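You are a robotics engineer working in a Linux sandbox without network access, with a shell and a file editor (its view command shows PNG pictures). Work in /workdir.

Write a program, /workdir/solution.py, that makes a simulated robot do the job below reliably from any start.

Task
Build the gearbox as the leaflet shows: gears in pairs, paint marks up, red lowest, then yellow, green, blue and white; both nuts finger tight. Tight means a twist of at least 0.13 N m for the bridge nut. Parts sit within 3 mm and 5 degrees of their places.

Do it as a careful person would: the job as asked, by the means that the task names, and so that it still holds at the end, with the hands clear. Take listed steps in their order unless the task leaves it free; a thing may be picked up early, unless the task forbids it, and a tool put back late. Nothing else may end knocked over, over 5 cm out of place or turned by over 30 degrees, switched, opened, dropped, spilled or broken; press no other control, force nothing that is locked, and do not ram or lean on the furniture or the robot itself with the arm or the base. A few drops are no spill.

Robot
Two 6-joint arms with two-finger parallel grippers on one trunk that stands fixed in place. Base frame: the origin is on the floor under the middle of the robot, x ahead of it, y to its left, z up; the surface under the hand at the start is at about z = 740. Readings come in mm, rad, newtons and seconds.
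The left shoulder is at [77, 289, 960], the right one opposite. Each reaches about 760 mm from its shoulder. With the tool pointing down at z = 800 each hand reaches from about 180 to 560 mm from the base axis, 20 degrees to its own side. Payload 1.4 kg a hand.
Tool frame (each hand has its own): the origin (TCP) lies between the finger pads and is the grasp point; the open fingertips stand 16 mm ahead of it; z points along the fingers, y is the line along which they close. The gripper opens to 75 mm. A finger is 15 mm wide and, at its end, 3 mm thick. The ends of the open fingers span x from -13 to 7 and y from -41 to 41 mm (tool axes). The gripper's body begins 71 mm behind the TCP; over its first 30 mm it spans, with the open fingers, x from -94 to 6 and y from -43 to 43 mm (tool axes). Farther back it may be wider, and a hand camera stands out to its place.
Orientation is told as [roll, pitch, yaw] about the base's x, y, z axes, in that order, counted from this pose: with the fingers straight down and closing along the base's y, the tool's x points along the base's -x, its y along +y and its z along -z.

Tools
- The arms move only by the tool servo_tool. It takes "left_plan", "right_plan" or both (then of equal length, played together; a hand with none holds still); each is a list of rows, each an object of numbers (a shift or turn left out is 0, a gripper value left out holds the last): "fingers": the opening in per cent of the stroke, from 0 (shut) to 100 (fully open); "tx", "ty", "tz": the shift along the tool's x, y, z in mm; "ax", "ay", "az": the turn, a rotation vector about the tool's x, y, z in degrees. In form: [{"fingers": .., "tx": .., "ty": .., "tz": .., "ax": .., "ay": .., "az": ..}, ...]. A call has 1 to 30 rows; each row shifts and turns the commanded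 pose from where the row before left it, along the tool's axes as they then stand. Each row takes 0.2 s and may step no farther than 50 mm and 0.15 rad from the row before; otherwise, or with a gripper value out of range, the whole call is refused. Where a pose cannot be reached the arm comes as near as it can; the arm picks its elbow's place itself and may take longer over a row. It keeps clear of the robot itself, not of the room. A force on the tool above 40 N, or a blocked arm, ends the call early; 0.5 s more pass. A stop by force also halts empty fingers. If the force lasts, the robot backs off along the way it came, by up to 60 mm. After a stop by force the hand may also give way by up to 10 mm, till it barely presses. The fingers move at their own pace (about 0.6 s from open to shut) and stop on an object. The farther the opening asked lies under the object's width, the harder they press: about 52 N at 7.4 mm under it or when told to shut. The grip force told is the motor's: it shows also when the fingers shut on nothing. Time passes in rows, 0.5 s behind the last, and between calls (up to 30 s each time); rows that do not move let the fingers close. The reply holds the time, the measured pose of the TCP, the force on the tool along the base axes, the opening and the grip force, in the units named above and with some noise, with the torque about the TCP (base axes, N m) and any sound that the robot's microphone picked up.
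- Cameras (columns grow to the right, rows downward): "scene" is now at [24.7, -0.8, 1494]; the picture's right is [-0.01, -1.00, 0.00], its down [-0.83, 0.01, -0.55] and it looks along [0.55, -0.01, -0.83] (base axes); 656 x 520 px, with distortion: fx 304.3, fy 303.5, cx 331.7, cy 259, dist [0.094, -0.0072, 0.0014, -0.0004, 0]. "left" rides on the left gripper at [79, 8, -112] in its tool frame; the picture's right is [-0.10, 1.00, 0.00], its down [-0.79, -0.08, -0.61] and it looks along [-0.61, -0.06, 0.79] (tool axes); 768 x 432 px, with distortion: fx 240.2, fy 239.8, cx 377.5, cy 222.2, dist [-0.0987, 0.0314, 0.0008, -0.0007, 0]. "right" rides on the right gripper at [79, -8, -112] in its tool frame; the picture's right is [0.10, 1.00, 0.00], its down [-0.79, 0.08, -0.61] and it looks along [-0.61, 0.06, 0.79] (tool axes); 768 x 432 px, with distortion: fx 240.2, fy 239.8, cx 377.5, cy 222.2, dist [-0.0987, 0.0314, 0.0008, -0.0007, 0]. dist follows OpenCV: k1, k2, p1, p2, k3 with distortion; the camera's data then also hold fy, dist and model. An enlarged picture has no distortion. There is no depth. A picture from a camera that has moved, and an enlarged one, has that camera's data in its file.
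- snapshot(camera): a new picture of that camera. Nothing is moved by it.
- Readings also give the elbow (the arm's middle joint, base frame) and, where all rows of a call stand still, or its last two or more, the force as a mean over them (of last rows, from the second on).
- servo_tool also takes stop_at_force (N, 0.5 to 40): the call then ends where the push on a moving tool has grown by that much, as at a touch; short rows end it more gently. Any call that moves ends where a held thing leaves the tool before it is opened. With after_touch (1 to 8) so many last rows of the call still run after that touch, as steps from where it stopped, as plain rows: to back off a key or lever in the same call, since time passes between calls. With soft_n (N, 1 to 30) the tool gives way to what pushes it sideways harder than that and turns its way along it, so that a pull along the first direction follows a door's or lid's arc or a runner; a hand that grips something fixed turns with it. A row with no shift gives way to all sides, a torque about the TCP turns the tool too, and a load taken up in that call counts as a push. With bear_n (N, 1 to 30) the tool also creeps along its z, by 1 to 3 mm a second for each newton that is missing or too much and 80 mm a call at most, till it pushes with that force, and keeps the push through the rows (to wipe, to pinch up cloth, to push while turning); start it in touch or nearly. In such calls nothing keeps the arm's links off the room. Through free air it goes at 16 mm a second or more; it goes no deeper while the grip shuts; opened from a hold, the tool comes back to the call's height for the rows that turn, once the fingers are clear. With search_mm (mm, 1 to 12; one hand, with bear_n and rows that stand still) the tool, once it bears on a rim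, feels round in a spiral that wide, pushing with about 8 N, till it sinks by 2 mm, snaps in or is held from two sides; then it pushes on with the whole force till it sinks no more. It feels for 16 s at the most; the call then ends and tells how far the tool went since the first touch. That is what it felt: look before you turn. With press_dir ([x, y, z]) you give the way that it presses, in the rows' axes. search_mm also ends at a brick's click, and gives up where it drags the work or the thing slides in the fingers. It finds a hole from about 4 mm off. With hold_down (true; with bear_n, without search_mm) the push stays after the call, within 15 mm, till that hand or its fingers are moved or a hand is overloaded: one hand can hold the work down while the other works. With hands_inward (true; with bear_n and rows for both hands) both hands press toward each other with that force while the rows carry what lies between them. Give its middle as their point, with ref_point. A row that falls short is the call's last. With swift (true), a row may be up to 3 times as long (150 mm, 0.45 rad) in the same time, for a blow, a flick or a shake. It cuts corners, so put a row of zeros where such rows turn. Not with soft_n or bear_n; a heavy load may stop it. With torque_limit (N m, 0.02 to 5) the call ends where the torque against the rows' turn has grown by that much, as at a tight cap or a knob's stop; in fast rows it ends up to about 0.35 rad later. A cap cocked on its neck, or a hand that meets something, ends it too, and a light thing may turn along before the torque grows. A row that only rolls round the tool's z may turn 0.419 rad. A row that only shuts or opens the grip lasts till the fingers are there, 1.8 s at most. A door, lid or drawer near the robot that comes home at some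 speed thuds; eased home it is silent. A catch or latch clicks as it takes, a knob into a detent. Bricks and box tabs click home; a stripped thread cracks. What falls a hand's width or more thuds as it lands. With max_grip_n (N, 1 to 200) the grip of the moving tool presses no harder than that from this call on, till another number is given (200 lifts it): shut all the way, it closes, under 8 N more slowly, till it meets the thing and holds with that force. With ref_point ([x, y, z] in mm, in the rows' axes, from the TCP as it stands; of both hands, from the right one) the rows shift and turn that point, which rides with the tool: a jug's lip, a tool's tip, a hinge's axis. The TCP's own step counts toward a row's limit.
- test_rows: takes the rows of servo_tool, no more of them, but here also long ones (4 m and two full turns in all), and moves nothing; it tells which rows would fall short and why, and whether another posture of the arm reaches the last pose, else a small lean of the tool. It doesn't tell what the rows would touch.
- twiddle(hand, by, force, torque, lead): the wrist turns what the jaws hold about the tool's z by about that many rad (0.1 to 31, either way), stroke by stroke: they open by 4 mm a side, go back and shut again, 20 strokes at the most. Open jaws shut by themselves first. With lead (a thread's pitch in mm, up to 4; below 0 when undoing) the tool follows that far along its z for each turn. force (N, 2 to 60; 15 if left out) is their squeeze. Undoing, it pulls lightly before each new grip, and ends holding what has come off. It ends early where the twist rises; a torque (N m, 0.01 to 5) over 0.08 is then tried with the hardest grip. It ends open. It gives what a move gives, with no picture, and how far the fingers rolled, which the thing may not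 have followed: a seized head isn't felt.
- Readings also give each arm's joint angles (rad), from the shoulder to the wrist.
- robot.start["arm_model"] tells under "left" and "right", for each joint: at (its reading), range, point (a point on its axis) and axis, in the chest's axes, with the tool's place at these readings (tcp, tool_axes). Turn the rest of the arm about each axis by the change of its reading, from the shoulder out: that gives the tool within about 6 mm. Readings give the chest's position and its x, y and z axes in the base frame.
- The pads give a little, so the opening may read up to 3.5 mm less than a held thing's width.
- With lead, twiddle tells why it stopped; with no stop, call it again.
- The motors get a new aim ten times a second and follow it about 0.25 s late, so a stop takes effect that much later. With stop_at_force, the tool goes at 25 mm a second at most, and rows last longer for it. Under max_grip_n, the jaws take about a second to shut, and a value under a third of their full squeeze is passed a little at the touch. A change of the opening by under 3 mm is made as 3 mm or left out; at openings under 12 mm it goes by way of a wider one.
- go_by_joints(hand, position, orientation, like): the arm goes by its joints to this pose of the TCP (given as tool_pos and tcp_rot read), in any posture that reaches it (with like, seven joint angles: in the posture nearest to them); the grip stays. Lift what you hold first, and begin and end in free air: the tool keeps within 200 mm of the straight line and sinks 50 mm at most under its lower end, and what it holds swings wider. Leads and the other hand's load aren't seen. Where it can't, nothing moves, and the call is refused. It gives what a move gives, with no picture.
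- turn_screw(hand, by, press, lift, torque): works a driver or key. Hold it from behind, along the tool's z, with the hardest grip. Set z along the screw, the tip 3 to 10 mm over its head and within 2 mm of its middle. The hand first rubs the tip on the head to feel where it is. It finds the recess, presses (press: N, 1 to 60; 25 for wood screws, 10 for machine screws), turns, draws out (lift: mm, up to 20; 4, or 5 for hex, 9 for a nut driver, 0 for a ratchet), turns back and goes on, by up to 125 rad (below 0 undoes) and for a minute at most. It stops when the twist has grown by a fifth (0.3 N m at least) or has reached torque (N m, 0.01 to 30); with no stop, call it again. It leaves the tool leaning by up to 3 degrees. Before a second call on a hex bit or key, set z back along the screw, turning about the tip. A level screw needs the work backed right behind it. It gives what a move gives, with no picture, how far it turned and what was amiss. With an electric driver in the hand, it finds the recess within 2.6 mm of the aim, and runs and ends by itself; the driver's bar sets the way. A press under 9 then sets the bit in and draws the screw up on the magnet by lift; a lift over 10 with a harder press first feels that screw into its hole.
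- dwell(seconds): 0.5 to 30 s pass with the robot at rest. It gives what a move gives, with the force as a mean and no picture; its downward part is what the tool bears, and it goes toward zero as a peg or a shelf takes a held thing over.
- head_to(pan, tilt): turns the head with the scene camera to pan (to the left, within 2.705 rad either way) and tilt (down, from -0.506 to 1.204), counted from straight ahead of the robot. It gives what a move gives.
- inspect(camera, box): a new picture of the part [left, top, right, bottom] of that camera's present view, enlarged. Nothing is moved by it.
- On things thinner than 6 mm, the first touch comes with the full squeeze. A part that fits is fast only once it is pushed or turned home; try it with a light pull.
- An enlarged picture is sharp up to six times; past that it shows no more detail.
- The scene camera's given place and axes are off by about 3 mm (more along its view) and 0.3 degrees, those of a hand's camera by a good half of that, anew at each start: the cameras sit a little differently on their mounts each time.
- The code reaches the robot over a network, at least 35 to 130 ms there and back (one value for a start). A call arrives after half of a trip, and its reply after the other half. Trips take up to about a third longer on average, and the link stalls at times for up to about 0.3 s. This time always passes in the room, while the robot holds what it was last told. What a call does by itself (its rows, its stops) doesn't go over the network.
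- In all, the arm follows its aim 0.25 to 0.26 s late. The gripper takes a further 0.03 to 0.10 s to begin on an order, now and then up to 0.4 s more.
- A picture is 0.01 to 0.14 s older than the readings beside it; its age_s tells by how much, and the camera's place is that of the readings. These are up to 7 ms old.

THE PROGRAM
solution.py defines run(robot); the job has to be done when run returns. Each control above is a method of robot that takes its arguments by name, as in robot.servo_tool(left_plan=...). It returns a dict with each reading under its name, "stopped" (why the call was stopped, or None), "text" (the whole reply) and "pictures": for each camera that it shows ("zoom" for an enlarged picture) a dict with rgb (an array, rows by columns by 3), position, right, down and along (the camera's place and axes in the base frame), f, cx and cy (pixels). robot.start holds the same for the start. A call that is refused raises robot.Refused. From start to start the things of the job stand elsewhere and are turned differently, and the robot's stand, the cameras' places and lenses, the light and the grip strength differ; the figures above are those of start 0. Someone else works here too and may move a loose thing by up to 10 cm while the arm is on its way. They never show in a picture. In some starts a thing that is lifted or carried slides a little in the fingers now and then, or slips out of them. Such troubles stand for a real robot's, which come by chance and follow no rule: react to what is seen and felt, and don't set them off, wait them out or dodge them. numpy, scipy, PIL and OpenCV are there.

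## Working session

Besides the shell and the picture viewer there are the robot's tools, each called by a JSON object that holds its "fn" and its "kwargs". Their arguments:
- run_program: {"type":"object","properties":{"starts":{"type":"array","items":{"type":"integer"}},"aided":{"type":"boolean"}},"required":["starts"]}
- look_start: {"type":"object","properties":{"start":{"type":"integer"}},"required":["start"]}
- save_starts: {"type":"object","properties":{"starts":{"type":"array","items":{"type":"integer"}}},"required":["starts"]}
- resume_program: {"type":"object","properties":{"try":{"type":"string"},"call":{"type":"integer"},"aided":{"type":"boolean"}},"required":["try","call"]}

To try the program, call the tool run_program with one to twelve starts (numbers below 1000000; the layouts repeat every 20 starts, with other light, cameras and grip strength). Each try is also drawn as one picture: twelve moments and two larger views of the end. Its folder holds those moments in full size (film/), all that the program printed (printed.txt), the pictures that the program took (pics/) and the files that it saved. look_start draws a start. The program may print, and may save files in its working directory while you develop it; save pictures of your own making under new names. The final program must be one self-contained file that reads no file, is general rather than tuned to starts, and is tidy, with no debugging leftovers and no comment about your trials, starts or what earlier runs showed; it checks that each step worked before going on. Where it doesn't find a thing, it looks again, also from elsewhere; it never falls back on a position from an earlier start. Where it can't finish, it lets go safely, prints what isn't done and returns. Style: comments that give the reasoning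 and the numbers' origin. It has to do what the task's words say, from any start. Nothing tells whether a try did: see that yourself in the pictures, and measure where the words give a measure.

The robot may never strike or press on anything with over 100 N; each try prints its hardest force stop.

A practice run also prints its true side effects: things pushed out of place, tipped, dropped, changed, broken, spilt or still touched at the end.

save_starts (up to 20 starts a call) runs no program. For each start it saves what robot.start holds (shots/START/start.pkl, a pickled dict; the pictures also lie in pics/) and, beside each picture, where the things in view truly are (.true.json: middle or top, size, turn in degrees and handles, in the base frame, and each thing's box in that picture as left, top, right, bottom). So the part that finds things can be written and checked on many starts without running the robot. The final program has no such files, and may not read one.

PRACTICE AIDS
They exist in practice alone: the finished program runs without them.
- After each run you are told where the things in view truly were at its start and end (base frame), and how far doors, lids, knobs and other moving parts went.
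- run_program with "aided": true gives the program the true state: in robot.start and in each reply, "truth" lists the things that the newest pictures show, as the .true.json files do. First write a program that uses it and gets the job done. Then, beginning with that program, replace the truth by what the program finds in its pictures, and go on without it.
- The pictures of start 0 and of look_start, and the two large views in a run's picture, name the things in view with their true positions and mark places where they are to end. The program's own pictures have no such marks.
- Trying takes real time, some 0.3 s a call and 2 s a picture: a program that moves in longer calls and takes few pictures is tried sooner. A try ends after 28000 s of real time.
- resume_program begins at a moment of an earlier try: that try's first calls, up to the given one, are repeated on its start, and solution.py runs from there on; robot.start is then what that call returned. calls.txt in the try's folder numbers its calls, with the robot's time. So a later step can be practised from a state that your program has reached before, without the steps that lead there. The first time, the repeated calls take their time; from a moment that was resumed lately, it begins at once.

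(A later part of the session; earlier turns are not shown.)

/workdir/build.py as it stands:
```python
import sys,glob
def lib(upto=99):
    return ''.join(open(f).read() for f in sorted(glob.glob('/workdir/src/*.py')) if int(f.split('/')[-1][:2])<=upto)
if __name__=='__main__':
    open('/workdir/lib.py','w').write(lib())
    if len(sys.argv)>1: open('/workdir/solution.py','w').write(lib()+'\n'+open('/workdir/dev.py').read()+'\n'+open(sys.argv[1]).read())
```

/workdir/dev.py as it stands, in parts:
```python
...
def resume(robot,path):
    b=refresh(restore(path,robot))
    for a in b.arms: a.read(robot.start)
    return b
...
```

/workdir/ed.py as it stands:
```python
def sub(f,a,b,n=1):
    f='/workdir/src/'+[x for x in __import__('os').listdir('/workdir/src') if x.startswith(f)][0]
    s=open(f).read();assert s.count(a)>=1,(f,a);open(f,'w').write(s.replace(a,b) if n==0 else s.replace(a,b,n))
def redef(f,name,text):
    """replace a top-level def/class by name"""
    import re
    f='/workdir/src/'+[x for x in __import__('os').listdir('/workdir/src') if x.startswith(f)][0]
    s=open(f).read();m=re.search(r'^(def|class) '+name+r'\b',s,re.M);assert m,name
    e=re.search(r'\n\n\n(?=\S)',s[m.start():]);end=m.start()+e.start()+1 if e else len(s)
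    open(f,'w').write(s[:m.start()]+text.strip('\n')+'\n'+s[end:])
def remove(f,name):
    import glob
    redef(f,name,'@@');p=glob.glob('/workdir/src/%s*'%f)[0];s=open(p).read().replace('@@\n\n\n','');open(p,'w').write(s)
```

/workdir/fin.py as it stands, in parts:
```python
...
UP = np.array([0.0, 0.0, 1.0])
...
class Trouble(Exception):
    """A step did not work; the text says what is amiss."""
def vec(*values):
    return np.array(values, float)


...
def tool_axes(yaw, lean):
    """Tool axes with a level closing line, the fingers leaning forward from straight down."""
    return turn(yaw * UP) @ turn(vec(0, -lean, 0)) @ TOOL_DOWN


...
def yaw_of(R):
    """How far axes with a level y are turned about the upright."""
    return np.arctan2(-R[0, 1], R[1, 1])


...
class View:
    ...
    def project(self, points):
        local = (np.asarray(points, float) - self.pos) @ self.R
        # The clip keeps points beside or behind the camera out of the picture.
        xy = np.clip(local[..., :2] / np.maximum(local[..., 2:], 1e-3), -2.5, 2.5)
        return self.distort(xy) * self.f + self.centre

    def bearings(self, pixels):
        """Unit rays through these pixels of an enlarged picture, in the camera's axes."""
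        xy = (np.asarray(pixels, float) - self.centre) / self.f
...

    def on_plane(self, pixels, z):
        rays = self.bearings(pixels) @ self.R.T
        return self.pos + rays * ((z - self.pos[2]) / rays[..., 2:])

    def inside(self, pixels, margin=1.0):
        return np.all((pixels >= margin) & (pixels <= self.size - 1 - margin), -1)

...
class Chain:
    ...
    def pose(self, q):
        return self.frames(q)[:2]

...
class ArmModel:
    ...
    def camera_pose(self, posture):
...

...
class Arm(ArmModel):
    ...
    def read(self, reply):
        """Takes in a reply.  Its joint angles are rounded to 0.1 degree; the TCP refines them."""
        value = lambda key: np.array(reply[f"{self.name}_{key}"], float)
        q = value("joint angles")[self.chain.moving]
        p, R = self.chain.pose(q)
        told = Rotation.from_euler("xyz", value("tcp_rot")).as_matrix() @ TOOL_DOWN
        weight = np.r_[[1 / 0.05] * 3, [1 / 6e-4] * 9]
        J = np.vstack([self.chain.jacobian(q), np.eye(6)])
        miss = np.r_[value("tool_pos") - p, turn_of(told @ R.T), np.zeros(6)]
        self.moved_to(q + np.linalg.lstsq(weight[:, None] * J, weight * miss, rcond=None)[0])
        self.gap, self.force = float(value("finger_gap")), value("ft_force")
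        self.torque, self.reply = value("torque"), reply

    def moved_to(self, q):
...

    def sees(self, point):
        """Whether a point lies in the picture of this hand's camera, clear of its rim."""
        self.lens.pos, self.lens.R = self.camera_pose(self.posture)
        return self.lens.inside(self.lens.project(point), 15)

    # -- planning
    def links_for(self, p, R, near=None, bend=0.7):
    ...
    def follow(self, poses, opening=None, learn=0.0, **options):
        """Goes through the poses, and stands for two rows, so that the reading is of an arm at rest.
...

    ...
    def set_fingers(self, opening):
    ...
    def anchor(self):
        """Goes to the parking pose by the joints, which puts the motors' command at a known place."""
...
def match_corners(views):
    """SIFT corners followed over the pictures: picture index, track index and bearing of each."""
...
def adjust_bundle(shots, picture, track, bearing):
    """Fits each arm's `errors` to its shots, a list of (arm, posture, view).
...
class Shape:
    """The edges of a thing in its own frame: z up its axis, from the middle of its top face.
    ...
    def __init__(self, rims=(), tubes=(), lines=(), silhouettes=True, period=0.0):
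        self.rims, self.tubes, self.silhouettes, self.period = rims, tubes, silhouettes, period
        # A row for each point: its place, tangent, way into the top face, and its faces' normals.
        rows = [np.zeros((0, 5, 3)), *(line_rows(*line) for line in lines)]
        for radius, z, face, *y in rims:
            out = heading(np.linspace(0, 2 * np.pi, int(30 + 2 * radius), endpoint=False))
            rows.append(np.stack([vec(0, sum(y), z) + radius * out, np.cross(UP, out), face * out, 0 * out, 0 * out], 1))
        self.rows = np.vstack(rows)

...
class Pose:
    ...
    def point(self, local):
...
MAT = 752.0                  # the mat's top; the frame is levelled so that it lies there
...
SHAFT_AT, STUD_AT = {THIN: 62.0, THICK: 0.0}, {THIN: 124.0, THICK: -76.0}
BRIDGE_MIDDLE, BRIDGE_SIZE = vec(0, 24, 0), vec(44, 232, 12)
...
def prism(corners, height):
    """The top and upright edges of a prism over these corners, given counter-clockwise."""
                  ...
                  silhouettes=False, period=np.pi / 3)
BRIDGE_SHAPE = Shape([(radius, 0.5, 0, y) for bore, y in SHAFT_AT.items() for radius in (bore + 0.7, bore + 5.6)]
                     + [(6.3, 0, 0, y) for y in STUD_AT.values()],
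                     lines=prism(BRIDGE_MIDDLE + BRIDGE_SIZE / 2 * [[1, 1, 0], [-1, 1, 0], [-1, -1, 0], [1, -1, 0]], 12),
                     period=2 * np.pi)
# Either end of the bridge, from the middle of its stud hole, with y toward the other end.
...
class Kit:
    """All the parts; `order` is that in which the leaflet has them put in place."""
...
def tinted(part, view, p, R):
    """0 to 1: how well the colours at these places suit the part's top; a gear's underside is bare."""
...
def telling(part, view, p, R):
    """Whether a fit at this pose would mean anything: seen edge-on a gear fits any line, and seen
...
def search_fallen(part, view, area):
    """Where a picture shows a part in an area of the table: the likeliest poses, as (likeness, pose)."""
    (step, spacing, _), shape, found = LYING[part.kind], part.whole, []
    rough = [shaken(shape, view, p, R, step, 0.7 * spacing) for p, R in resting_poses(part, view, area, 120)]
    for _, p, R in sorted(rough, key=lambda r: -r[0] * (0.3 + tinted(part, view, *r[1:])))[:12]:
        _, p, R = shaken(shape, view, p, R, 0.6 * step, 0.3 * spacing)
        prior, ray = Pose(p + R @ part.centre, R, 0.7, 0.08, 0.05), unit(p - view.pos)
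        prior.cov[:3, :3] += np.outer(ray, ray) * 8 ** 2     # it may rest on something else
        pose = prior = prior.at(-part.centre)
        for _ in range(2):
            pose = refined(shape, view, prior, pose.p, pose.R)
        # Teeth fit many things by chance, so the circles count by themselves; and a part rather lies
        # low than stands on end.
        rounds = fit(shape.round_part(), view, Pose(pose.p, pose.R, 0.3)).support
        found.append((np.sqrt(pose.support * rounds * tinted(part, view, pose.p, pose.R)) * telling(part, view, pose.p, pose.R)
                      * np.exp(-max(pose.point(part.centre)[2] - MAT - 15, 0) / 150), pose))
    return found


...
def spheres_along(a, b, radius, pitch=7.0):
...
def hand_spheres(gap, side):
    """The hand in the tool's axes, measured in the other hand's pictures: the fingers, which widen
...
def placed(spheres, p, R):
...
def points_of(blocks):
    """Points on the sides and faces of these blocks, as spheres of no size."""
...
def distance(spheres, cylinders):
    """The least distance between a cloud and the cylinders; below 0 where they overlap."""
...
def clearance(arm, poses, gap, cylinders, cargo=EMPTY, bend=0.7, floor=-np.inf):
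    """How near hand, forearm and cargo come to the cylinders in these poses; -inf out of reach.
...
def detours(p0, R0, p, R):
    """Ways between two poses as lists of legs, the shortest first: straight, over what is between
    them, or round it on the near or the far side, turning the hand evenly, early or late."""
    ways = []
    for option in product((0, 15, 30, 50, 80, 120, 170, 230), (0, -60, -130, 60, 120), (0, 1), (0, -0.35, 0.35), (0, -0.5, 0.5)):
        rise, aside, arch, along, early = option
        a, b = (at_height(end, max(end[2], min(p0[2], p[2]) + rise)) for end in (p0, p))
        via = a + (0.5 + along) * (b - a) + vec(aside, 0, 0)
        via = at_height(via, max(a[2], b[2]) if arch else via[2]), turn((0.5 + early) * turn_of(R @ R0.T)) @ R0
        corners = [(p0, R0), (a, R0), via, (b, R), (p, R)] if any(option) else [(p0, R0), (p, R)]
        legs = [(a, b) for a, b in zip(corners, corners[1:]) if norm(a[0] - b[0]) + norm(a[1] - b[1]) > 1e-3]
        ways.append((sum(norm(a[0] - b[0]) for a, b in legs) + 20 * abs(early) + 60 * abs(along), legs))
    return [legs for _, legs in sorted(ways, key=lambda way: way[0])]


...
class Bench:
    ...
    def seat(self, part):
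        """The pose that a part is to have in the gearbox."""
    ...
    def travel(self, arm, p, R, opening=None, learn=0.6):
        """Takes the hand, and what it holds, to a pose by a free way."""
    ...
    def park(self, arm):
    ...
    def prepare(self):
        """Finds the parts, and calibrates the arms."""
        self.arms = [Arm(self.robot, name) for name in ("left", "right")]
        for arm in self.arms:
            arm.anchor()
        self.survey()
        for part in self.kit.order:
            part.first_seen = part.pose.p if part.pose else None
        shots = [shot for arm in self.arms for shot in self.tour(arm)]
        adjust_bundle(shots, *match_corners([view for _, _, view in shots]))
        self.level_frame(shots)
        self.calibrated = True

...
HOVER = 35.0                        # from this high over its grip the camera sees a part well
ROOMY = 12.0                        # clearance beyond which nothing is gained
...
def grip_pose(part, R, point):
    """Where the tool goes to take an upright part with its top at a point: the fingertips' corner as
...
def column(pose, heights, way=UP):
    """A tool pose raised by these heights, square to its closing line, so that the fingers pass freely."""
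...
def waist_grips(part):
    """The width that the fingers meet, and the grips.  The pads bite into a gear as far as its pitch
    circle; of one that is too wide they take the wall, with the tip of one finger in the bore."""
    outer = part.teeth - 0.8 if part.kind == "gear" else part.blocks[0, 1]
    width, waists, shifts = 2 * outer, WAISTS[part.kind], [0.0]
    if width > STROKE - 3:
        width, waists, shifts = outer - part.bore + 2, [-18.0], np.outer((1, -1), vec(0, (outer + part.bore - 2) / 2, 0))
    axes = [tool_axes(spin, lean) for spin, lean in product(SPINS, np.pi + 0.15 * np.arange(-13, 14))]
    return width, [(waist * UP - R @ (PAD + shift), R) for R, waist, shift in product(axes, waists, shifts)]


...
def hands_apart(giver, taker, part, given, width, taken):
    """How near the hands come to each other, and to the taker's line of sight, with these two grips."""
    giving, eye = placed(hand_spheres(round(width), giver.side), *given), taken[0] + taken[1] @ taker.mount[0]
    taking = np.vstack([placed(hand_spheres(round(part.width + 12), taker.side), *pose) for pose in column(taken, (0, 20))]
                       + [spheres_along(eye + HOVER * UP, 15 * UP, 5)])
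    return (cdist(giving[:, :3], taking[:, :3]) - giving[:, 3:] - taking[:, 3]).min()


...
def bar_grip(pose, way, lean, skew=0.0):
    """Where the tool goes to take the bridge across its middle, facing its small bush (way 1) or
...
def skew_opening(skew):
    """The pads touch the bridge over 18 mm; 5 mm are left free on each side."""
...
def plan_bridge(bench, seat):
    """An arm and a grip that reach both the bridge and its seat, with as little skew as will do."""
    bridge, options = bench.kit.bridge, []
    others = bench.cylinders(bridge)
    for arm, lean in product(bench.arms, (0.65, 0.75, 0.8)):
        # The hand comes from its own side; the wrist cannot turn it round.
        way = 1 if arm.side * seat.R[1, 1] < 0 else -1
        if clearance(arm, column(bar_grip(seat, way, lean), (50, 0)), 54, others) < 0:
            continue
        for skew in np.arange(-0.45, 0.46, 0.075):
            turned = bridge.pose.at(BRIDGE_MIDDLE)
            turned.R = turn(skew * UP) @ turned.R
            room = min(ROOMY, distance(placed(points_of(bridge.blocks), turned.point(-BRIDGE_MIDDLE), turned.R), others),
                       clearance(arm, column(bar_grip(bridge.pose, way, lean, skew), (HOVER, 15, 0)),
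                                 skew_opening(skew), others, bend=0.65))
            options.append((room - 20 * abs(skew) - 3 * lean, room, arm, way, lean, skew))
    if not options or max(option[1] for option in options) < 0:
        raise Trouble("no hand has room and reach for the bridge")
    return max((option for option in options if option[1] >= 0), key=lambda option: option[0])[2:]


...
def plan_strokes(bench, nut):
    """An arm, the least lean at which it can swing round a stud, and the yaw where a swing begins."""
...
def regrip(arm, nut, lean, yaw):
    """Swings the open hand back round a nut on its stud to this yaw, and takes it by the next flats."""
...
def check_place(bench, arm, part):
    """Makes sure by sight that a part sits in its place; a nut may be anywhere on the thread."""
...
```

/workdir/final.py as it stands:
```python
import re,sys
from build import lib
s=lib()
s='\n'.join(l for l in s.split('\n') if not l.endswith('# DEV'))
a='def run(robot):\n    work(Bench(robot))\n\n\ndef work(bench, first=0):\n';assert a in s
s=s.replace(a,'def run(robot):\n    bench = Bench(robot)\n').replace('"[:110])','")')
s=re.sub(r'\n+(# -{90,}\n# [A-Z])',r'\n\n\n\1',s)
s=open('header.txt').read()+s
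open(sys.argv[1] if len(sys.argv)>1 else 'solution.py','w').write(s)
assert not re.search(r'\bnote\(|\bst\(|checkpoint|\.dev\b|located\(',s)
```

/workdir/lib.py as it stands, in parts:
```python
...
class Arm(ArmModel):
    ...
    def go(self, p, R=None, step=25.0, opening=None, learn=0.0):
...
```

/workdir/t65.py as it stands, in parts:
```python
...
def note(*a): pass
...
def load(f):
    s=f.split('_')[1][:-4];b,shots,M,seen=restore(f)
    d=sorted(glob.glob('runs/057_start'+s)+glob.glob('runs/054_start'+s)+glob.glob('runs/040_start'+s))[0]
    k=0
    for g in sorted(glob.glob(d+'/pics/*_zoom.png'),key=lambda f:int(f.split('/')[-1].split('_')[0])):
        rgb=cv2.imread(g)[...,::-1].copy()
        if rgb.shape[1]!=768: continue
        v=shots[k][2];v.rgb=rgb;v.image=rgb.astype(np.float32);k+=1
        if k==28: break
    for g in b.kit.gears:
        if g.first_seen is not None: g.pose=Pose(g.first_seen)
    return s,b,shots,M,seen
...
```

```bash
cd /workdir && cat > p6.py <<'E'
from ed import *
sub('40','''            rows.append(np.stack([vec(0, sum(y), z) + radius * out, np.cross(UP, out), face * out, 0 * out, 0 * out], 1))''',
'''            circle = vec(0, sum(y), z) + radius * out
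            rows.append(np.stack([circle, np.cross(UP, out), face * out, 0 * out, 0 * out], 1))''')
sub('45','''BRIDGE_SHAPE = Shape(''','''BRIDGE_CORNERS = BRIDGE_MIDDLE + BRIDGE_SIZE / 2 * [[1, 1, 0], [-1, 1, 0], [-1, -1, 0], [1, -1, 0]]
BRIDGE_SHAPE = Shape(''')
sub('45','''                     + [(6.3, 0, 0, y) for y in STUD_AT.values()],
                     lines=prism(BRIDGE_MIDDLE + BRIDGE_SIZE / 2 * [[1, 1, 0], [-1, 1, 0], [-1, -1, 0], [1, -1, 0]], 12),
                     period=2 * np.pi)''','''                     + [(6.3, 0, 0, y) for y in STUD_AT.values()], lines=prism(BRIDGE_CORNERS, 12), period=2 * np.pi)''')
sub('52','''        found.append((np.sqrt(pose.support * rounds * tinted(part, view, pose.p, pose.R)) * telling(part, view, pose.p, pose.R)
                      * np.exp(-max(pose.point(part.centre)[2] - MAT - 15, 0) / 150), pose))''',
'''        low = np.exp(-max(pose.point(part.centre)[2] - MAT - 15, 0) / 150)
        value = np.sqrt(pose.support * rounds * tinted(part, view, pose.p, pose.R))
        found.append((value * low * telling(part, view, pose.p, pose.R), pose))''')
sub('55','''    ways = []
    for option in product((0, 15, 30, 50, 80, 120, 170, 230), (0, -60, -130, 60, 120), (0, 1), (0, -0.35, 0.35), (0, -0.5, 0.5)):''',
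'''    ways, rises, asides = [], (0, 15, 30, 50, 80, 120, 170, 230), (0, -60, -130, 60, 120)
    for option in product(rises, asides, (0, 1), (0, -0.35, 0.35), (0, -0.5, 0.5)):''')
sub('67','''        width, waists, shifts = outer - part.bore + 2, [-18.0], np.outer((1, -1), vec(0, (outer + part.bore - 2) / 2, 0))''',
'''        width, waists = outer - part.bore + 2, [-18.0]
        shifts = np.outer((1, -1), vec(0, (outer + part.bore - 2) / 2, 0))''')
sub('67','''    taking = np.vstack([placed(hand_spheres(round(part.width + 12), taker.side), *pose) for pose in column(taken, (0, 20))]
                       + [spheres_along(eye + HOVER * UP, 15 * UP, 5)])''','''    hand, sight_line = hand_spheres(round(part.width + 12), taker.side), spheres_along(eye + HOVER * UP, 15 * UP, 5)
    taking = np.vstack([*(placed(hand, *pose) for pose in column(taken, (0, 20))), sight_line])''')
sub('70','''            room = min(ROOMY, distance(placed(points_of(bridge.blocks), turned.point(-BRIDGE_MIDDLE), turned.R), others),
                       clearance(arm, column(bar_grip(bridge.pose, way, lean, skew), (HOVER, 15, 0)),
                                 skew_opening(skew), others, bend=0.65))''','''            swept = placed(points_of(bridge.blocks), turned.point(-BRIDGE_MIDDLE), turned.R)
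            poses = column(bar_grip(bridge.pose, way, lean, skew), (HOVER, 15, 0))
            room = min(ROOMY, distance(swept, others), clearance(arm, poses, skew_opening(skew), others, bend=0.65))''')
sub('27','''        self.gap, self.force = float(value("finger_gap")), value("ft_force")
        self.torque, self.reply = value("torque"), reply
''','''        self.gap, self.reply = float(value("finger_gap")), reply
        self.force, self.torque = value("ft_force"), value("torque")  # DEV
''')
sub('27','''    def sees(self, point):
        """Whether a point lies in the picture of this hand's camera, clear of its rim."""
        self.lens.pos, self.lens.R = self.camera_pose(self.posture)
        return self.lens.inside(self.lens.project(point), 15)

''','')
sub('10','''    def on_plane(self, pixels, z):
        rays = self.bearings(pixels) @ self.R.T
        return self.pos + rays * ((z - self.pos[2]) / rays[..., 2:])

''','')
sub('60','''        adjust_bundle(shots, *match_corners([view for _, _, view in shots]))
''','''        miss = adjust_bundle(shots, *match_corners([view for _, _, view in shots]))
        note('bundle', miss)  # DEV
        if miss > 1.0:       # px; a sound fit leaves a quarter of that
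            raise Trouble("the hand cameras' pictures do not agree on the arms' errors")
''')
E
python3 p6.py; python3 final.py fin.py; awk 'length>120 {print FNR": "$0}' fin.py; python3 -c "exec(open('fin.py').read());Kit()"; python3 build.py e0.py
```

```text
(no output)
```

{"fn": "run_program", "kwargs": {"starts": [136,137,138,139,140,141]}}

```text
start 136: the program ran to its end; ended at 2096 s after 1070 calls; force stops 0; side effects: none; picture: runs/069_start136/film.png
truly, at the start (base frame, mm): thin gear shaft middle [590.0, 225.0, 829.0], turned -90.0 degrees; small thrust collar middle [360.0, 65.0, 756.0], turned -90.0 degrees; red marked bright gear middle [495.0, 240.0, 761.0], turned -90.0 degrees; yellow marked bright gear middle [375.0, 150.0, 761.0], turned -90.0 degrees; green marked bright gear middle [585.0, 150.0, 761.0], turned -90.0 degrees; blue marked bright gear middle [485.0, 160.0, 761.0], turned -90.0 degrees; white marked bright gear middle [390.0, 250.0, 761.0], turned -90.0 degrees; small shaft sleeve middle [355.0, 0.0, 758.0], turned -90.0 degrees; thick gear shaft middle [590.0, -295.0, 829.0], turned -90.0 degrees; large thrust collar middle [360.0, -125.0, 756.0], turned -90.0 degrees; red marked dark gear middle [375.0, -225.0, 761.0], turned -90.0 degrees; yellow marked dark gear middle [510.0, -355.0, 761.0], turned -90.0 degrees; green marked dark gear middle [490.0, -235.0, 761.0], turned -90.0 degrees; blue marked dark gear middle [395.0, -345.0, 761.0], turned -90.0 degrees; white marked dark gear middle [587.0, -210.0, 761.0], turned -90.0 degrees; large shaft sleeve middle [355.0, -60.0, 758.0], turned -90.0 degrees
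truly, at the end (base frame, mm): thin gear shaft middle [476.0, 8.0, 834.0], turned -119.0 degrees; small thrust collar middle [476.0, 8.0, 786.0], turned -115.0 degrees; red marked bright gear middle [476.0, 8.0, 799.0], turned -131.0 degrees; yellow marked bright gear middle [476.0, 8.0, 818.0], turned -114.0 degrees; green marked bright gear middle [475.0, 8.0, 837.0], turned -129.0 degrees; blue marked bright gear middle [476.0, 8.0, 856.0], turned -122.0 degrees; white marked bright gear middle [476.0, 7.0, 875.0], turned -103.0 degrees; small shaft sleeve middle [475.0, 7.0, 891.0], turned -80.0 degrees; thick gear shaft middle [475.0, -54.0, 834.0], turned -60.0 degrees; large thrust collar middle [476.0, -54.0, 786.0], turned -33.0 degrees; red marked dark gear middle [476.0, -54.0, 799.0], turned -44.0 degrees; yellow marked dark gear middle [476.0, -54.0, 818.0], turned -81.0 degrees; green marked dark gear middle [475.0, -54.0, 837.0], turned -39.0 degrees; blue marked dark gear middle [475.0, -54.0, 856.0], turned -22.0 degrees; white marked dark gear middle [475.0, -54.0, 875.0], turned -27.0 degrees; large shaft sleeve middle [475.0, -54.0, 891.0], turned -113.0 degrees
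red bright gear: the red bright gear is not to be seen where it should be
green bright gear: the left arm was stopped: stopped in row 5 (left hand): the held thing left the tool; the c
The gearbox is built, and both nuts are tight.

start 137: the program ran to its end; ended at 1921 s after 1009 calls; force stops 0; side effects: none; picture: runs/069_start137/film.png
truly, at the start (base frame, mm): thin gear shaft middle [590.0, 225.0, 829.0], turned -90.0 degrees; small thrust collar middle [360.0, 65.0, 756.0], turned -90.0 degrees; red marked bright gear middle [495.0, 240.0, 761.0], turned -90.0 degrees; yellow marked bright gear middle [375.0, 150.0, 761.0], turned -90.0 degrees; green marked bright gear middle [585.0, 150.0, 761.0], turned -90.0 degrees; blue marked bright gear middle [485.0, 160.0, 761.0], turned -90.0 degrees; white marked bright gear middle [390.0, 250.0, 761.0], turned -90.0 degrees; small shaft sleeve middle [355.0, 0.0, 758.0], turned -90.0 degrees; thick gear shaft middle [590.0, -295.0, 829.0], turned -90.0 degrees; large thrust collar middle [360.0, -125.0, 756.0], turned -90.0 degrees; red marked dark gear middle [375.0, -225.0, 761.0], turned -90.0 degrees; yellow marked dark gear middle [510.0, -355.0, 761.0], turned -90.0 degrees; green marked dark gear middle [490.0, -235.0, 761.0], turned -90.0 degrees; blue marked dark gear middle [395.0, -345.0, 761.0], turned -90.0 degrees; white marked dark gear middle [587.0, -210.0, 761.0], turned -90.0 degrees; large shaft sleeve middle [355.0, -60.0, 758.0], turned -90.0 degrees
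truly, at the end (base frame, mm): thin gear shaft middle [476.0, 7.0, 834.0], turned -102.0 degrees; small thrust collar middle [476.0, 7.0, 786.0], turned -59.0 degrees; red marked bright gear middle [476.0, 8.0, 799.0], turned -103.0 degrees; yellow marked bright gear middle [476.0, 8.0, 818.0], turned -85.0 degrees; green marked bright gear middle [476.0, 7.0, 837.0], turned -95.0 degrees; blue marked bright gear middle [477.0, 7.0, 856.0], turned -92.0 degrees; white marked bright gear middle [477.0, 7.0, 875.0], turned -130.0 degrees; small shaft sleeve middle [477.0, 7.0, 891.0], turned -95.0 degrees; thick gear shaft middle [476.0, -55.0, 834.0], turned -60.0 degrees; large thrust collar middle [476.0, -55.0, 786.0], turned -61.0 degrees; red marked dark gear middle [475.0, -55.0, 799.0], turned -45.0 degrees; yellow marked dark gear middle [476.0, -54.0, 818.0], turned -24.0 degrees; green marked dark gear middle [476.0, -55.0, 837.0], turned -40.0 degrees; blue marked dark gear middle [476.0, -55.0, 856.0], turned -24.0 degrees; white marked dark gear middle [475.0, -54.0, 875.0], turned -41.0 degrees; large shaft sleeve middle [476.0, -55.0, 891.0], turned -70.0 degrees
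The gearbox is built, and both nuts are tight.

start 138: the program ran to its end; ended at 2029 s after 1062 calls; force stops 0; side effects: none; picture: runs/069_start138/film.png
truly, at the start (base frame, mm): thin gear shaft middle [590.0, 225.0, 829.0], turned -90.0 degrees; small thrust collar middle [360.0, 65.0, 756.0], turned -90.0 degrees; red marked bright gear middle [495.0, 240.0, 761.0], turned -90.0 degrees; yellow marked bright gear middle [375.0, 150.0, 761.0], turned -90.0 degrees; green marked bright gear middle [585.0, 150.0, 761.0], turned -90.0 degrees; blue marked bright gear middle [485.0, 160.0, 761.0], turned -90.0 degrees; white marked bright gear middle [390.0, 250.0, 761.0], turned -90.0 degrees; small shaft sleeve middle [355.0, 0.0, 758.0], turned -90.0 degrees; thick gear shaft middle [590.0, -295.0, 829.0], turned -90.0 degrees; large thrust collar middle [360.0, -125.0, 756.0], turned -90.0 degrees; red marked dark gear middle [375.0, -225.0, 761.0], turned -90.0 degrees; yellow marked dark gear middle [510.0, -355.0, 761.0], turned -90.0 degrees; green marked dark gear middle [490.0, -235.0, 761.0], turned -90.0 degrees; blue marked dark gear middle [395.0, -345.0, 761.0], turned -90.0 degrees; white marked dark gear middle [587.0, -210.0, 761.0], turned -90.0 degrees; large shaft sleeve middle [355.0, -60.0, 758.0], turned -90.0 degrees
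truly, at the end (base frame, mm): thin gear shaft middle [475.0, 8.0, 834.0], turned -118.0 degrees; small thrust collar middle [476.0, 8.0, 786.0], turned -115.0 degrees; red marked bright gear middle [476.0, 7.0, 799.0], turned -89.0 degrees; yellow marked bright gear middle [475.0, 7.0, 818.0], turned -71.0 degrees; green marked bright gear middle [475.0, 7.0, 837.0], turned -66.0 degrees; blue marked bright gear middle [475.0, 8.0, 856.0], turned -79.0 degrees; white marked bright gear middle [475.0, 8.0, 875.0], turned -117.0 degrees; small shaft sleeve middle [476.0, 8.0, 891.0], turned -65.0 degrees; thick gear shaft middle [475.0, -54.0, 834.0], turned -60.0 degrees; large thrust collar middle [475.0, -54.0, 786.0], turned -60.0 degrees; red marked dark gear middle [475.0, -55.0, 799.0], turned -45.0 degrees; yellow marked dark gear middle [475.0, -54.0, 818.0], turned -82.0 degrees; green marked dark gear middle [475.0, -54.0, 837.0], turned -17.0 degrees; blue marked dark gear middle [475.0, -54.0, 856.0], turned -24.0 degrees; white marked dark gear middle [475.0, -54.0, 875.0], turned -41.0 degrees; large shaft sleeve middle [475.0, -54.0, 891.0], turned -113.0 degrees
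green dark gear: the green dark gear is not to be seen where it should be
green dark gear: the right arm was stopped: stopped in row 4 (right hand): the held thing left the tool; the c
The gearbox is built, and both nuts are tight.

start 139: the program ran to its end; ended at 2324 s after 1181 calls; force stops 0; side effects: none; picture: runs/069_start139/film.png
truly, at the start (base frame, mm): thin gear shaft middle [590.0, 225.0, 829.0], turned -90.0 degrees; small thrust collar middle [360.0, 65.0, 756.0], turned -90.0 degrees; red marked bright gear middle [495.0, 240.0, 761.0], turned -90.0 degrees; yellow marked bright gear middle [375.0, 150.0, 761.0], turned -90.0 degrees; green marked bright gear middle [585.0, 150.0, 761.0], turned -90.0 degrees; blue marked bright gear middle [485.0, 160.0, 761.0], turned -90.0 degrees; white marked bright gear middle [390.0, 250.0, 761.0], turned -90.0 degrees; small shaft sleeve middle [355.0, 0.0, 758.0], turned -90.0 degrees; thick gear shaft middle [590.0, -295.0, 829.0], turned -90.0 degrees; large thrust collar middle [360.0, -125.0, 756.0], turned -90.0 degrees; red marked dark gear middle [375.0, -225.0, 761.0], turned -90.0 degrees; yellow marked dark gear middle [510.0, -355.0, 761.0], turned -90.0 degrees; green marked dark gear middle [490.0, -235.0, 761.0], turned -90.0 degrees; blue marked dark gear middle [395.0, -345.0, 761.0], turned -90.0 degrees; white marked dark gear middle [587.0, -210.0, 761.0], turned -90.0 degrees; large shaft sleeve middle [355.0, -60.0, 758.0], turned -90.0 degrees
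truly, at the end (base frame, mm): thin gear shaft middle [476.0, 8.0, 834.0], turned -120.0 degrees; small thrust collar middle [476.0, 8.0, 786.0], turned -116.0 degrees; yellow marked bright gear middle [476.0, 8.0, 818.0], turned -86.0 degrees; green marked bright gear middle [476.0, 7.0, 837.0], turned -96.0 degrees; blue marked bright gear middle [475.0, 8.0, 856.0], turned -122.0 degrees; white marked bright gear middle [475.0, 7.0, 875.0], turned -132.0 degrees; small shaft sleeve middle [476.0, 7.0, 891.0], turned -22.0 degrees; thick gear shaft middle [476.0, -54.0, 834.0], turned -69.0 degrees; large thrust collar middle [476.0, -54.0, 786.0], turned -119.0 degrees; red marked dark gear middle [475.0, -54.0, 799.0], turned -141.0 degrees; yellow marked dark gear middle [476.0, -54.0, 818.0], turned -25.0 degrees; green marked dark gear middle [475.0, -54.0, 837.0], turned -40.0 degrees; blue marked dark gear middle [476.0, -54.0, 856.0], turned -24.0 degrees; white marked dark gear middle [476.0, -54.0, 875.0], turned -41.0 degrees; large shaft sleeve middle [476.0, -54.0, 891.0], turned -41.0 degrees; bearing bridge middle [476.0, -30.0, 904.0], turned -90.0 degrees
thick shaft: the right arm was stopped: stopped in row 7 (right hand): the held thing left the tool; the comma
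thick collar: the thick collar is not to be seen where it should be
red dark gear: the right arm was stopped: stopped in row 23 (right hand): the held thing left the tool; the co
blue bright gear: the left arm was stopped: stopped in row 5 (left hand): the held thing left the tool; the co
The gearbox is built, and both nuts are tight.

start 140: the program ran to its end; ended at 1938 s after 988 calls; force stops 0; side effects: none; picture: runs/069_start140/film.png
truly, at the start (base frame, mm): thin gear shaft middle [590.0, 225.0, 829.0], turned -90.0 degrees; small thrust collar middle [360.0, 65.0, 756.0], turned -90.0 degrees; red marked bright gear middle [495.0, 240.0, 761.0], turned -90.0 degrees; yellow marked bright gear middle [375.0, 150.0, 761.0], turned -90.0 degrees; green marked bright gear middle [585.0, 150.0, 761.0], turned -90.0 degrees; blue marked bright gear middle [485.0, 160.0, 761.0], turned -90.0 degrees; white marked bright gear middle [390.0, 250.0, 761.0], turned -90.0 degrees; small shaft sleeve middle [355.0, 0.0, 758.0], turned -90.0 degrees; thick gear shaft middle [590.0, -295.0, 829.0], turned -90.0 degrees; large thrust collar middle [360.0, -125.0, 756.0], turned -90.0 degrees; red marked dark gear middle [375.0, -225.0, 761.0], turned -90.0 degrees; yellow marked dark gear middle [510.0, -355.0, 761.0], turned -90.0 degrees; green marked dark gear middle [490.0, -235.0, 761.0], turned -90.0 degrees; blue marked dark gear middle [395.0, -345.0, 761.0], turned -90.0 degrees; white marked dark gear middle [587.0, -210.0, 761.0], turned -90.0 degrees; large shaft sleeve middle [355.0, -60.0, 758.0], turned -90.0 degrees
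truly, at the end (base frame, mm): thin gear shaft middle [476.0, 8.0, 834.0], turned -117.0 degrees; small thrust collar middle [476.0, 8.0, 786.0], turned -59.0 degrees; red marked bright gear middle [476.0, 8.0, 799.0], turned -89.0 degrees; yellow marked bright gear middle [475.0, 8.0, 818.0], turned -71.0 degrees; green marked bright gear middle [476.0, 8.0, 837.0], turned -81.0 degrees; blue marked bright gear middle [475.0, 7.0, 856.0], turned -79.0 degrees; white marked bright gear middle [475.0, 7.0, 875.0], turned -131.0 degrees; small shaft sleeve middle [476.0, 8.0, 891.0], turned -99.0 degrees; thick gear shaft middle [475.0, -54.0, 834.0], turned -60.0 degrees; large thrust collar middle [475.0, -54.0, 786.0], turned -61.0 degrees; red marked dark gear middle [475.0, -54.0, 799.0], turned -44.0 degrees; yellow marked dark gear middle [475.0, -54.0, 818.0], turned -24.0 degrees; green marked dark gear middle [475.0, -54.0, 837.0], turned -40.0 degrees; blue marked dark gear middle [475.0, -54.0, 856.0], turned -24.0 degrees; white marked dark gear middle [475.0, -54.0, 875.0], turned -41.0 degrees; large shaft sleeve middle [475.0, -54.0, 891.0], turned -113.0 degrees
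The gearbox is built, and both nuts are tight.

start 141: the program ran to its end; ended at 2081 s after 1002 calls; force stops 0; side effects: none; picture: runs/069_start141/film.png
truly, at the start (base frame, mm): thin gear shaft middle [590.0, 225.0, 829.0], turned -90.0 degrees; small thrust collar middle [360.0, 65.0, 756.0], turned -90.0 degrees; red marked bright gear middle [495.0, 240.0, 761.0], turned -90.0 degrees; yellow marked bright gear middle [375.0, 150.0, 761.0], turned -90.0 degrees; green marked bright gear middle [585.0, 150.0, 761.0], turned -90.0 degrees; blue marked bright gear middle [485.0, 160.0, 761.0], turned -90.0 degrees; white marked bright gear middle [390.0, 250.0, 761.0], turned -90.0 degrees; small shaft sleeve middle [355.0, 0.0, 758.0], turned -90.0 degrees; thick gear shaft middle [590.0, -295.0, 829.0], turned -90.0 degrees; large thrust collar middle [360.0, -125.0, 756.0], turned -90.0 degrees; red marked dark gear middle [375.0, -225.0, 761.0], turned -90.0 degrees; yellow marked dark gear middle [510.0, -355.0, 761.0], turned -90.0 degrees; green marked dark gear middle [490.0, -235.0, 761.0], turned -90.0 degrees; blue marked dark gear middle [395.0, -345.0, 761.0], turned -90.0 degrees; white marked dark gear middle [587.0, -210.0, 761.0], turned -90.0 degrees; large shaft sleeve middle [355.0, -60.0, 758.0], turned -90.0 degrees
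truly, at the end (base frame, mm): thin gear shaft middle [476.0, 8.0, 834.0], turned -102.0 degrees; small thrust collar middle [476.0, 8.0, 786.0], turned -59.0 degrees; red marked bright gear middle [476.0, 7.0, 799.0], turned -90.0 degrees; yellow marked bright gear middle [476.0, 7.0, 818.0], turned -73.0 degrees; green marked bright gear middle [476.0, 7.0, 837.0], turned -81.0 degrees; blue marked bright gear middle [476.0, 7.0, 856.0], turned -136.0 degrees; white marked bright gear middle [475.0, 7.0, 875.0], turned -103.0 degrees; small shaft sleeve middle [476.0, 7.0, 891.0], turned -95.0 degrees; thick gear shaft middle [475.0, -54.0, 834.0], turned -60.0 degrees; large thrust collar middle [475.0, -54.0, 786.0], turned -61.0 degrees; red marked dark gear middle [475.0, -54.0, 799.0], turned -40.0 degrees; yellow marked dark gear middle [476.0, -54.0, 818.0], turned -25.0 degrees; green marked dark gear middle [475.0, -54.0, 837.0], turned -40.0 degrees; blue marked dark gear middle [476.0, -54.0, 856.0], turned -24.0 degrees; white marked dark gear middle [475.0, -54.0, 875.0], turned -41.0 degrees; large shaft sleeve middle [475.0, -54.0, 891.0], turned -41.0 degrees
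The gearbox is built, and both nuts are tight.
```

```bash
cd /workdir; cat > sm.py <<'E'
import sys,glob,re
for d in sorted(glob.glob('runs/%s_*'%sys.argv[1])):
    L=open(d+'/log.txt').read().split('\n');g=lambda p:[l for l in L if l.startswith(p)]
    f=lambda l:re.findall(r'-?\d+\.\d*',l)
    ends=[(f(L[i-1])[2],l.split()[1]) for i,l in enumerate(L) if 'torque grew' in l and l.startswith('stroke')]
    print(d[9:],'bundle',[f(l)[0][:4] for l in g('bundle')],'askew',[' '.join(f(l)[k] for k in (0,1,3,4)) for l in g('askew')],'height',[f(l)[0] for l in g('height')],'nuts',ends)
    print('    retries: line_up',len(g('line_up')),'second looks',sum(1 for a,b in zip(L,L[2:]) if a.startswith('   like') and b.startswith('   like') and a[:-5]==b[:-5]),'min like',sorted((l.split()[-1],l[8:-5]) for l in g('   like'))[:4])
    for l in g('locate'): print('   ',l[:130])
E
python3 sm.py 069; cat > ends.py <<'E'
import sys,glob,cv2,numpy as np,re,os
rows=[]
for d in sorted(glob.glob('runs/%s_*'%sys.argv[1])):
    pics=sorted(glob.glob(d+'/pics/*_zoom.png'),key=lambda f:int(os.path.basename(f).split('_')[0]))
    ims=[cv2.imread(f) for f in pics[-60:]]
    scene=[i for i,im in enumerate(ims) if im.shape!=ims[-1].shape]
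    k=scene[-1]                    # the survey before the second nut
    a=ims[scene[-2]-1];b=ims[-1]
    end=cv2.imread(sorted(glob.glob(d+'/film/*.png'))[-1]);h,w=end.shape[:2]
    end=end[int(h*.36):int(h*.62),int(w*.27):int(w*.73)]
    row=np.hstack([cv2.resize(x,(int(x.shape[1]*190/x.shape[0]),190),interpolation=cv2.INTER_CUBIC) for x in (end,a,b)])
    row=cv2.copyMakeBorder(row,0,2,0,max(0,1150-row.shape[1]),0)[:,:1150].copy();cv2.putText(row,d[9:],(4,16),0,0.6,(0,255,0),2);rows.append(row)
cv2.imwrite('m1.png',np.vstack(rows))
E
python3 ends.py 069
```

```text
start136 bundle ['0.14'] askew ['-0.39 0.32 0.06 -0.45'] height ['16.7', '-0.69'] nuts [('-2.33', '13'), ('-2.54', '9'), ('-1.27', '14'), ('-1.8', '9')]
    retries: line_up 20 second looks 4 min like [('0.00', 'red bright gear'), ('0.00', 'red bright gear'), ('0.20', 'thin collar'), ('0.31', 'green bright gear')]
    locate 1 red bright gear [524. 604. 264. 342.] (0.0, 0.0) 0.69 [569.89 304.76 765.16] tilt 1
    locate 2 green bright gear [493. 620.  99. 201.] (0.0, 0.0) 0.59 [541.29 144.89 764.98] tilt 1
start137 bundle ['0.13'] askew ['-1.13 -0.44 -0.22 -0.57'] height ['18.51', '-0.84'] nuts [('-2.17', '10'), ('-2.29', '10'), ('-2.04', '15'), ('-1.68', '8')]
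    retries: line_up 20 second looks 2 min like [('0.32', 'thick collar'), ('0.44', 'green bright gear'), ('0.45', 'red bright gear'), ('0.48', 'blue bright gear')]
start138 bundle ['0.14'] askew ['-0.38 -1.11 -0.26 -0.52'] height ['18.41', '1.68'] nuts [('-2.52', '9'), ('-2.56', '9'), ('-1.84', '11'), ('-2.01', '10')]
    retries: line_up 19 second looks 3 min like [('0.01', 'green dark gear'), ('0.02', 'green dark gear'), ('0.43', 'thin sleeve'), ('0.48', 'white bright gear')]
    locate 1 green dark gear [ 360.  541. -286. -144.] (0.0, 0.0) 0.68 [ 418.79 -202.88  761.65] tilt 0
    locate 2 green dark gear [ 428.  454. -184. -162.] (0.0, 0.0) 0.30 None None
    locate 3 green dark gear [ 366.  403. -237. -168.] (0.0, 0.0) 0.30 None None
    locate 4 green dark gear [ 391.  451. -228. -182.] (0.0, 0.0) 0.69 [ 420.98 -201.75  761.91] tilt 0
start139 bundle ['0.12'] askew ['1.28 0.73 -0.01 -0.56'] height ['17.97', '-0.88'] nuts [('-1.85', '10'), ('-2.17', '10'), ('-1.92', '8'), ('-1.9', '12')]
    retries: line_up 20 second looks 5 min like [('0.01', 'red dark gear'), ('0.01', 'red dark gear'), ('0.03', 'thick collar'), ('0.04', 'thick collar')]
    locate 1 thick shaft [ 566.  606. -315. -275.] (0.0, 0.0) 0.30 None None
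    locate 2 thick shaft [ 566.  606. -315. -275.] (0.45, 0.8) 0.30 None None
    locate 3 thick shaft [ 566.  606. -315. -275.] (0.45, -0.8) 0.30 None None
    locate 4 thick collar [ 318.  415. -158.  -70.] (0.0, 0.0) 0.61 [ 385.   -109.86  756.44] tilt 2
    locate 5 red dark gear [ 274.  362. -108.   30.] (0.0, 0.0) 0.30 None None
    locate 6 red dark gear [ 306.  428. -282. -154.] (0.0, 0.0) 0.30 None None
    locate 7 red dark gear [ 353.  393. -244. -204.] (0.0, 0.0) 0.30 None None
    locate 8 red dark gear [ 274.  362. -108.   30.] (0.45, 0.8) 0.33 [300.67 -50.07 768.1 ] tilt 19
    locate 9 red dark gear [ 306.  428. -282. -154.] (0.45, 0.8) 0.33 [300.67 -50.07 768.1 ] tilt 19
    locate 10 red dark gear [ 353.  393. -244. -204.] (0.45, 0.8) 0.33 [300.67 -50.07 768.1 ] tilt 19
    locate 11 red dark gear [ 274.  362. -108.   30.] (0.45, -0.8) 0.58 [298.39 -44.53 761.23] tilt 17
    locate 12 blue bright gear [430. 523. 118. 202.] (0.0, 0.0) 0.61 [488.92 159.58 765.39] tilt 1
start140 bundle ['0.15'] askew ['-0.51 -0.6 0.01 -0.45'] height ['18.66', '-0.25'] nuts [('-2.02', '12'), ('-2.51', '9'), ('-1.74', '11'), ('-1.88', '8')]
    retries: line_up 19 second looks 2 min like [('0.38', 'thick collar'), ('0.46', 'stud by the thin shaft'), ('0.51', 'stud by the thin shaft'), ('0.51', 'thick sleeve')]
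start141 bundle ['0.13'] askew ['0.04 0.25 -0.18 -0.75'] height ['16.72', '-0.86'] nuts [('-2.41', '12'), ('-2.58', '10'), ('-2.2', '13'), ('-2.26', '7')]
    retries: line_up 19 second looks 2 min like [('0.32', 'blue bright gear'), ('0.39', 'white bright gear'), ('0.43', 'stud by the thin shaft'), ('0.46', 'red dark gear')]
    locate 1 red dark gear [457. 516. -90. -30.] (0.0, 0.0) 0.30 None None
    locate 2 red dark gear [ 322.  390. -160.  -90.] (0.0, 0.0) 0.30 None None
    locate 3 red dark gear [ 300.  433. -316. -160.] (0.0, 0.0) 0.66 [ 366.47 -256.96  760.99] tilt 0
```

View /workdir/m1.png

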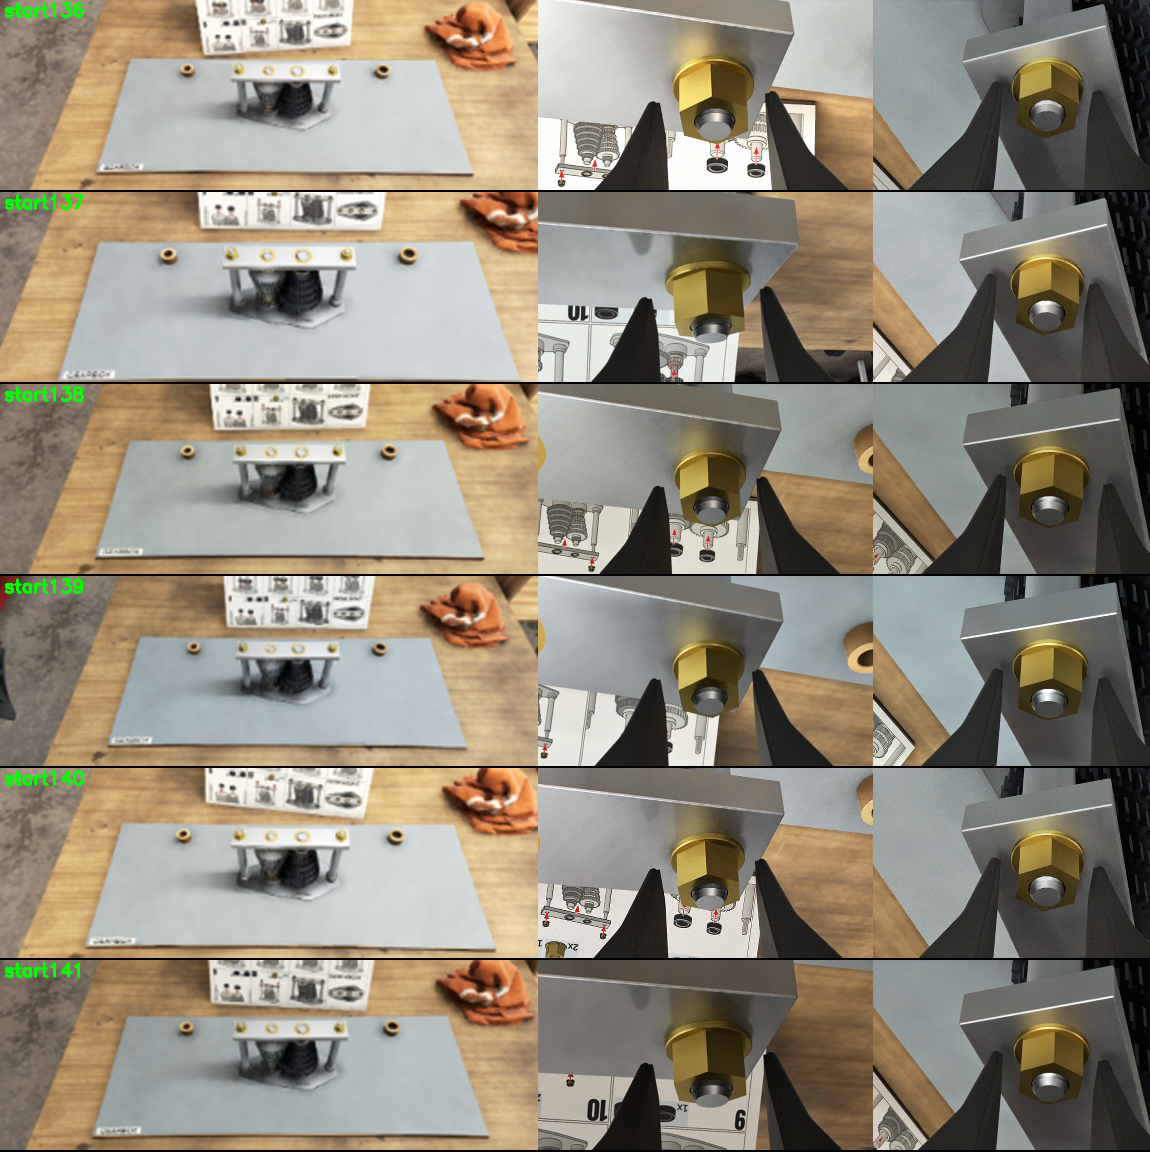

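```bash
cd /workdir && python3 - <<'E'
from ed import *
sub('60','# px; a sound fit leaves a quarter of that','# px; the corners themselves are good to about 0.15')
E
cp=$(ls runs/069_start140/cp*.pkl | sort -V | tail -1); echo $cp; cat > e41.py <<E
def run(robot):
    b=resume(robot,'/workdir/$cp')
    for a in b.arms: a.anchor()
    for nut in b.kit.nuts:
        arm,lean,yaw=plan_strokes(b,nut)
        nut.pose=b.seat(nut);nut.placed=True
        R=tool_axes(yaw-0.5,lean)
        b.travel(arm,*grip_pose(nut,R,nut.pose.p+20*UP),opening=nut.width+10)
        check_place(b,arm,nut)
        arm.go(*grip_pose(nut,R,nut.pose.p),step=5,learn=0.6)
        for way,limit in ((1,0.13),(1,0.2),(-1,0.13),(-1,0.2),(-1,0.27),(-1,0.35),(-1,0.45),(-1,0.45)):
            regrip(arm,nut,lean,yaw-0.6)
            before=np.degrees(yaw_of(nut.pose.R));first=yaw_of(arm.goal[1]);why=None
            try: arm.follow([grip_pose(nut,tool_axes(first-way*a,lean),nut.pose.p) for a in np.arange(1,17)*0.03],torque_limit=limit)
            except Trouble as t: why=str(t)[20:75]
            note('TEST',nut.name,way,limit,'nut before %.1f'%before,'hand %.1f'%np.degrees(first-yaw_of(arm.R)),why)
            arm.set_fingers(nut.width+10)
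            if not why: break
        arm.go(arm.goal[0]+HOVER*UP,step=10);b.park(arm)
E
python3 build.py e41.py
```

```text
runs/069_start140/cp1493.pkl
```

{"fn": "resume_program", "kwargs": {"try": "069_start140", "call": 988}}

```text
start 140: the program ran to its end; ended at 2055 s after 83 calls; force stops 0; side effects: none; picture: runs/070_start140/film.png
truly, at the start (base frame, mm): thin gear shaft middle [590.0, 225.0, 829.0], turned -90.0 degrees; small thrust collar middle [360.0, 65.0, 756.0], turned -90.0 degrees; red marked bright gear middle [495.0, 240.0, 761.0], turned -90.0 degrees; yellow marked bright gear middle [375.0, 150.0, 761.0], turned -90.0 degrees; green marked bright gear middle [585.0, 150.0, 761.0], turned -90.0 degrees; blue marked bright gear middle [485.0, 160.0, 761.0], turned -90.0 degrees; white marked bright gear middle [390.0, 250.0, 761.0], turned -90.0 degrees; small shaft sleeve middle [355.0, 0.0, 758.0], turned -90.0 degrees; thick gear shaft middle [590.0, -295.0, 829.0], turned -90.0 degrees; large thrust collar middle [360.0, -125.0, 756.0], turned -90.0 degrees; red marked dark gear middle [375.0, -225.0, 761.0], turned -90.0 degrees; yellow marked dark gear middle [510.0, -355.0, 761.0], turned -90.0 degrees; green marked dark gear middle [490.0, -235.0, 761.0], turned -90.0 degrees; blue marked dark gear middle [395.0, -345.0, 761.0], turned -90.0 degrees; white marked dark gear middle [587.0, -210.0, 761.0], turned -90.0 degrees; large shaft sleeve middle [355.0, -60.0, 758.0], turned -90.0 degrees
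truly, at the end (base frame, mm): thin gear shaft middle [476.0, 8.0, 834.0], turned -117.0 degrees; small thrust collar middle [476.0, 8.0, 786.0], turned -59.0 degrees; red marked bright gear middle [476.0, 8.0, 799.0], turned -88.0 degrees; yellow marked bright gear middle [475.0, 8.0, 818.0], turned -71.0 degrees; green marked bright gear middle [476.0, 8.0, 837.0], turned -81.0 degrees; blue marked bright gear middle [475.0, 7.0, 856.0], turned -79.0 degrees; white marked bright gear middle [475.0, 7.0, 875.0], turned -131.0 degrees; small shaft sleeve middle [476.0, 8.0, 891.0], turned -99.0 degrees; thick gear shaft middle [475.0, -54.0, 834.0], turned -60.0 degrees; large thrust collar middle [475.0, -54.0, 786.0], turned -61.0 degrees; red marked dark gear middle [475.0, -54.0, 799.0], turned -44.0 degrees; yellow marked dark gear middle [475.0, -54.0, 818.0], turned -24.0 degrees; green marked dark gear middle [475.0, -54.0, 837.0], turned -40.0 degrees; blue marked dark gear middle [475.0, -54.0, 856.0], turned -24.0 degrees; white marked dark gear middle [475.0, -54.0, 875.0], turned -41.0 degrees; large shaft sleeve middle [475.0, -54.0, 891.0], turned -113.0 degrees
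```

```bash
cd /workdir; grep "^TEST" runs/070*/log.txt; cat runs/070*/printed.txt | tail -5
```

```text
TEST nut by the thin shaft 1 0.13 nut before 9.1 hand 0.8 pped: stopped in row 3 (left hand): the torque grew by 
TEST nut by the thin shaft 1 0.2 nut before 8.9 hand 1.5 pped: stopped in row 4 (left hand): the torque grew by 
TEST nut by the thin shaft -1 0.13 nut before 8.0 hand -0.6 pped: stopped in row 3 (left hand): the torque grew by 
TEST nut by the thin shaft -1 0.2 nut before 9.4 hand -2.3 pped: stopped in row 4 (left hand): the torque grew by 
TEST nut by the thin shaft -1 0.27 nut before 10.3 hand -26.5 None
TEST nut by the thick shaft 1 0.13 nut before 2.9 hand 0.6 opped: stopped in row 3 (right hand): the torque grew b
TEST nut by the thick shaft 1 0.2 nut before 2.7 hand 0.9 opped: stopped in row 3 (right hand): the torque grew b
TEST nut by the thick shaft -1 0.13 nut before 2.3 hand -0.5 opped: stopped in row 3 (right hand): the torque grew b
TEST nut by the thick shaft -1 0.2 nut before 3.1 hand -2.1 opped: stopped in row 4 (right hand): the torque grew b
TEST nut by the thick shaft -1 0.27 nut before 4.4 hand -26.5 None
```

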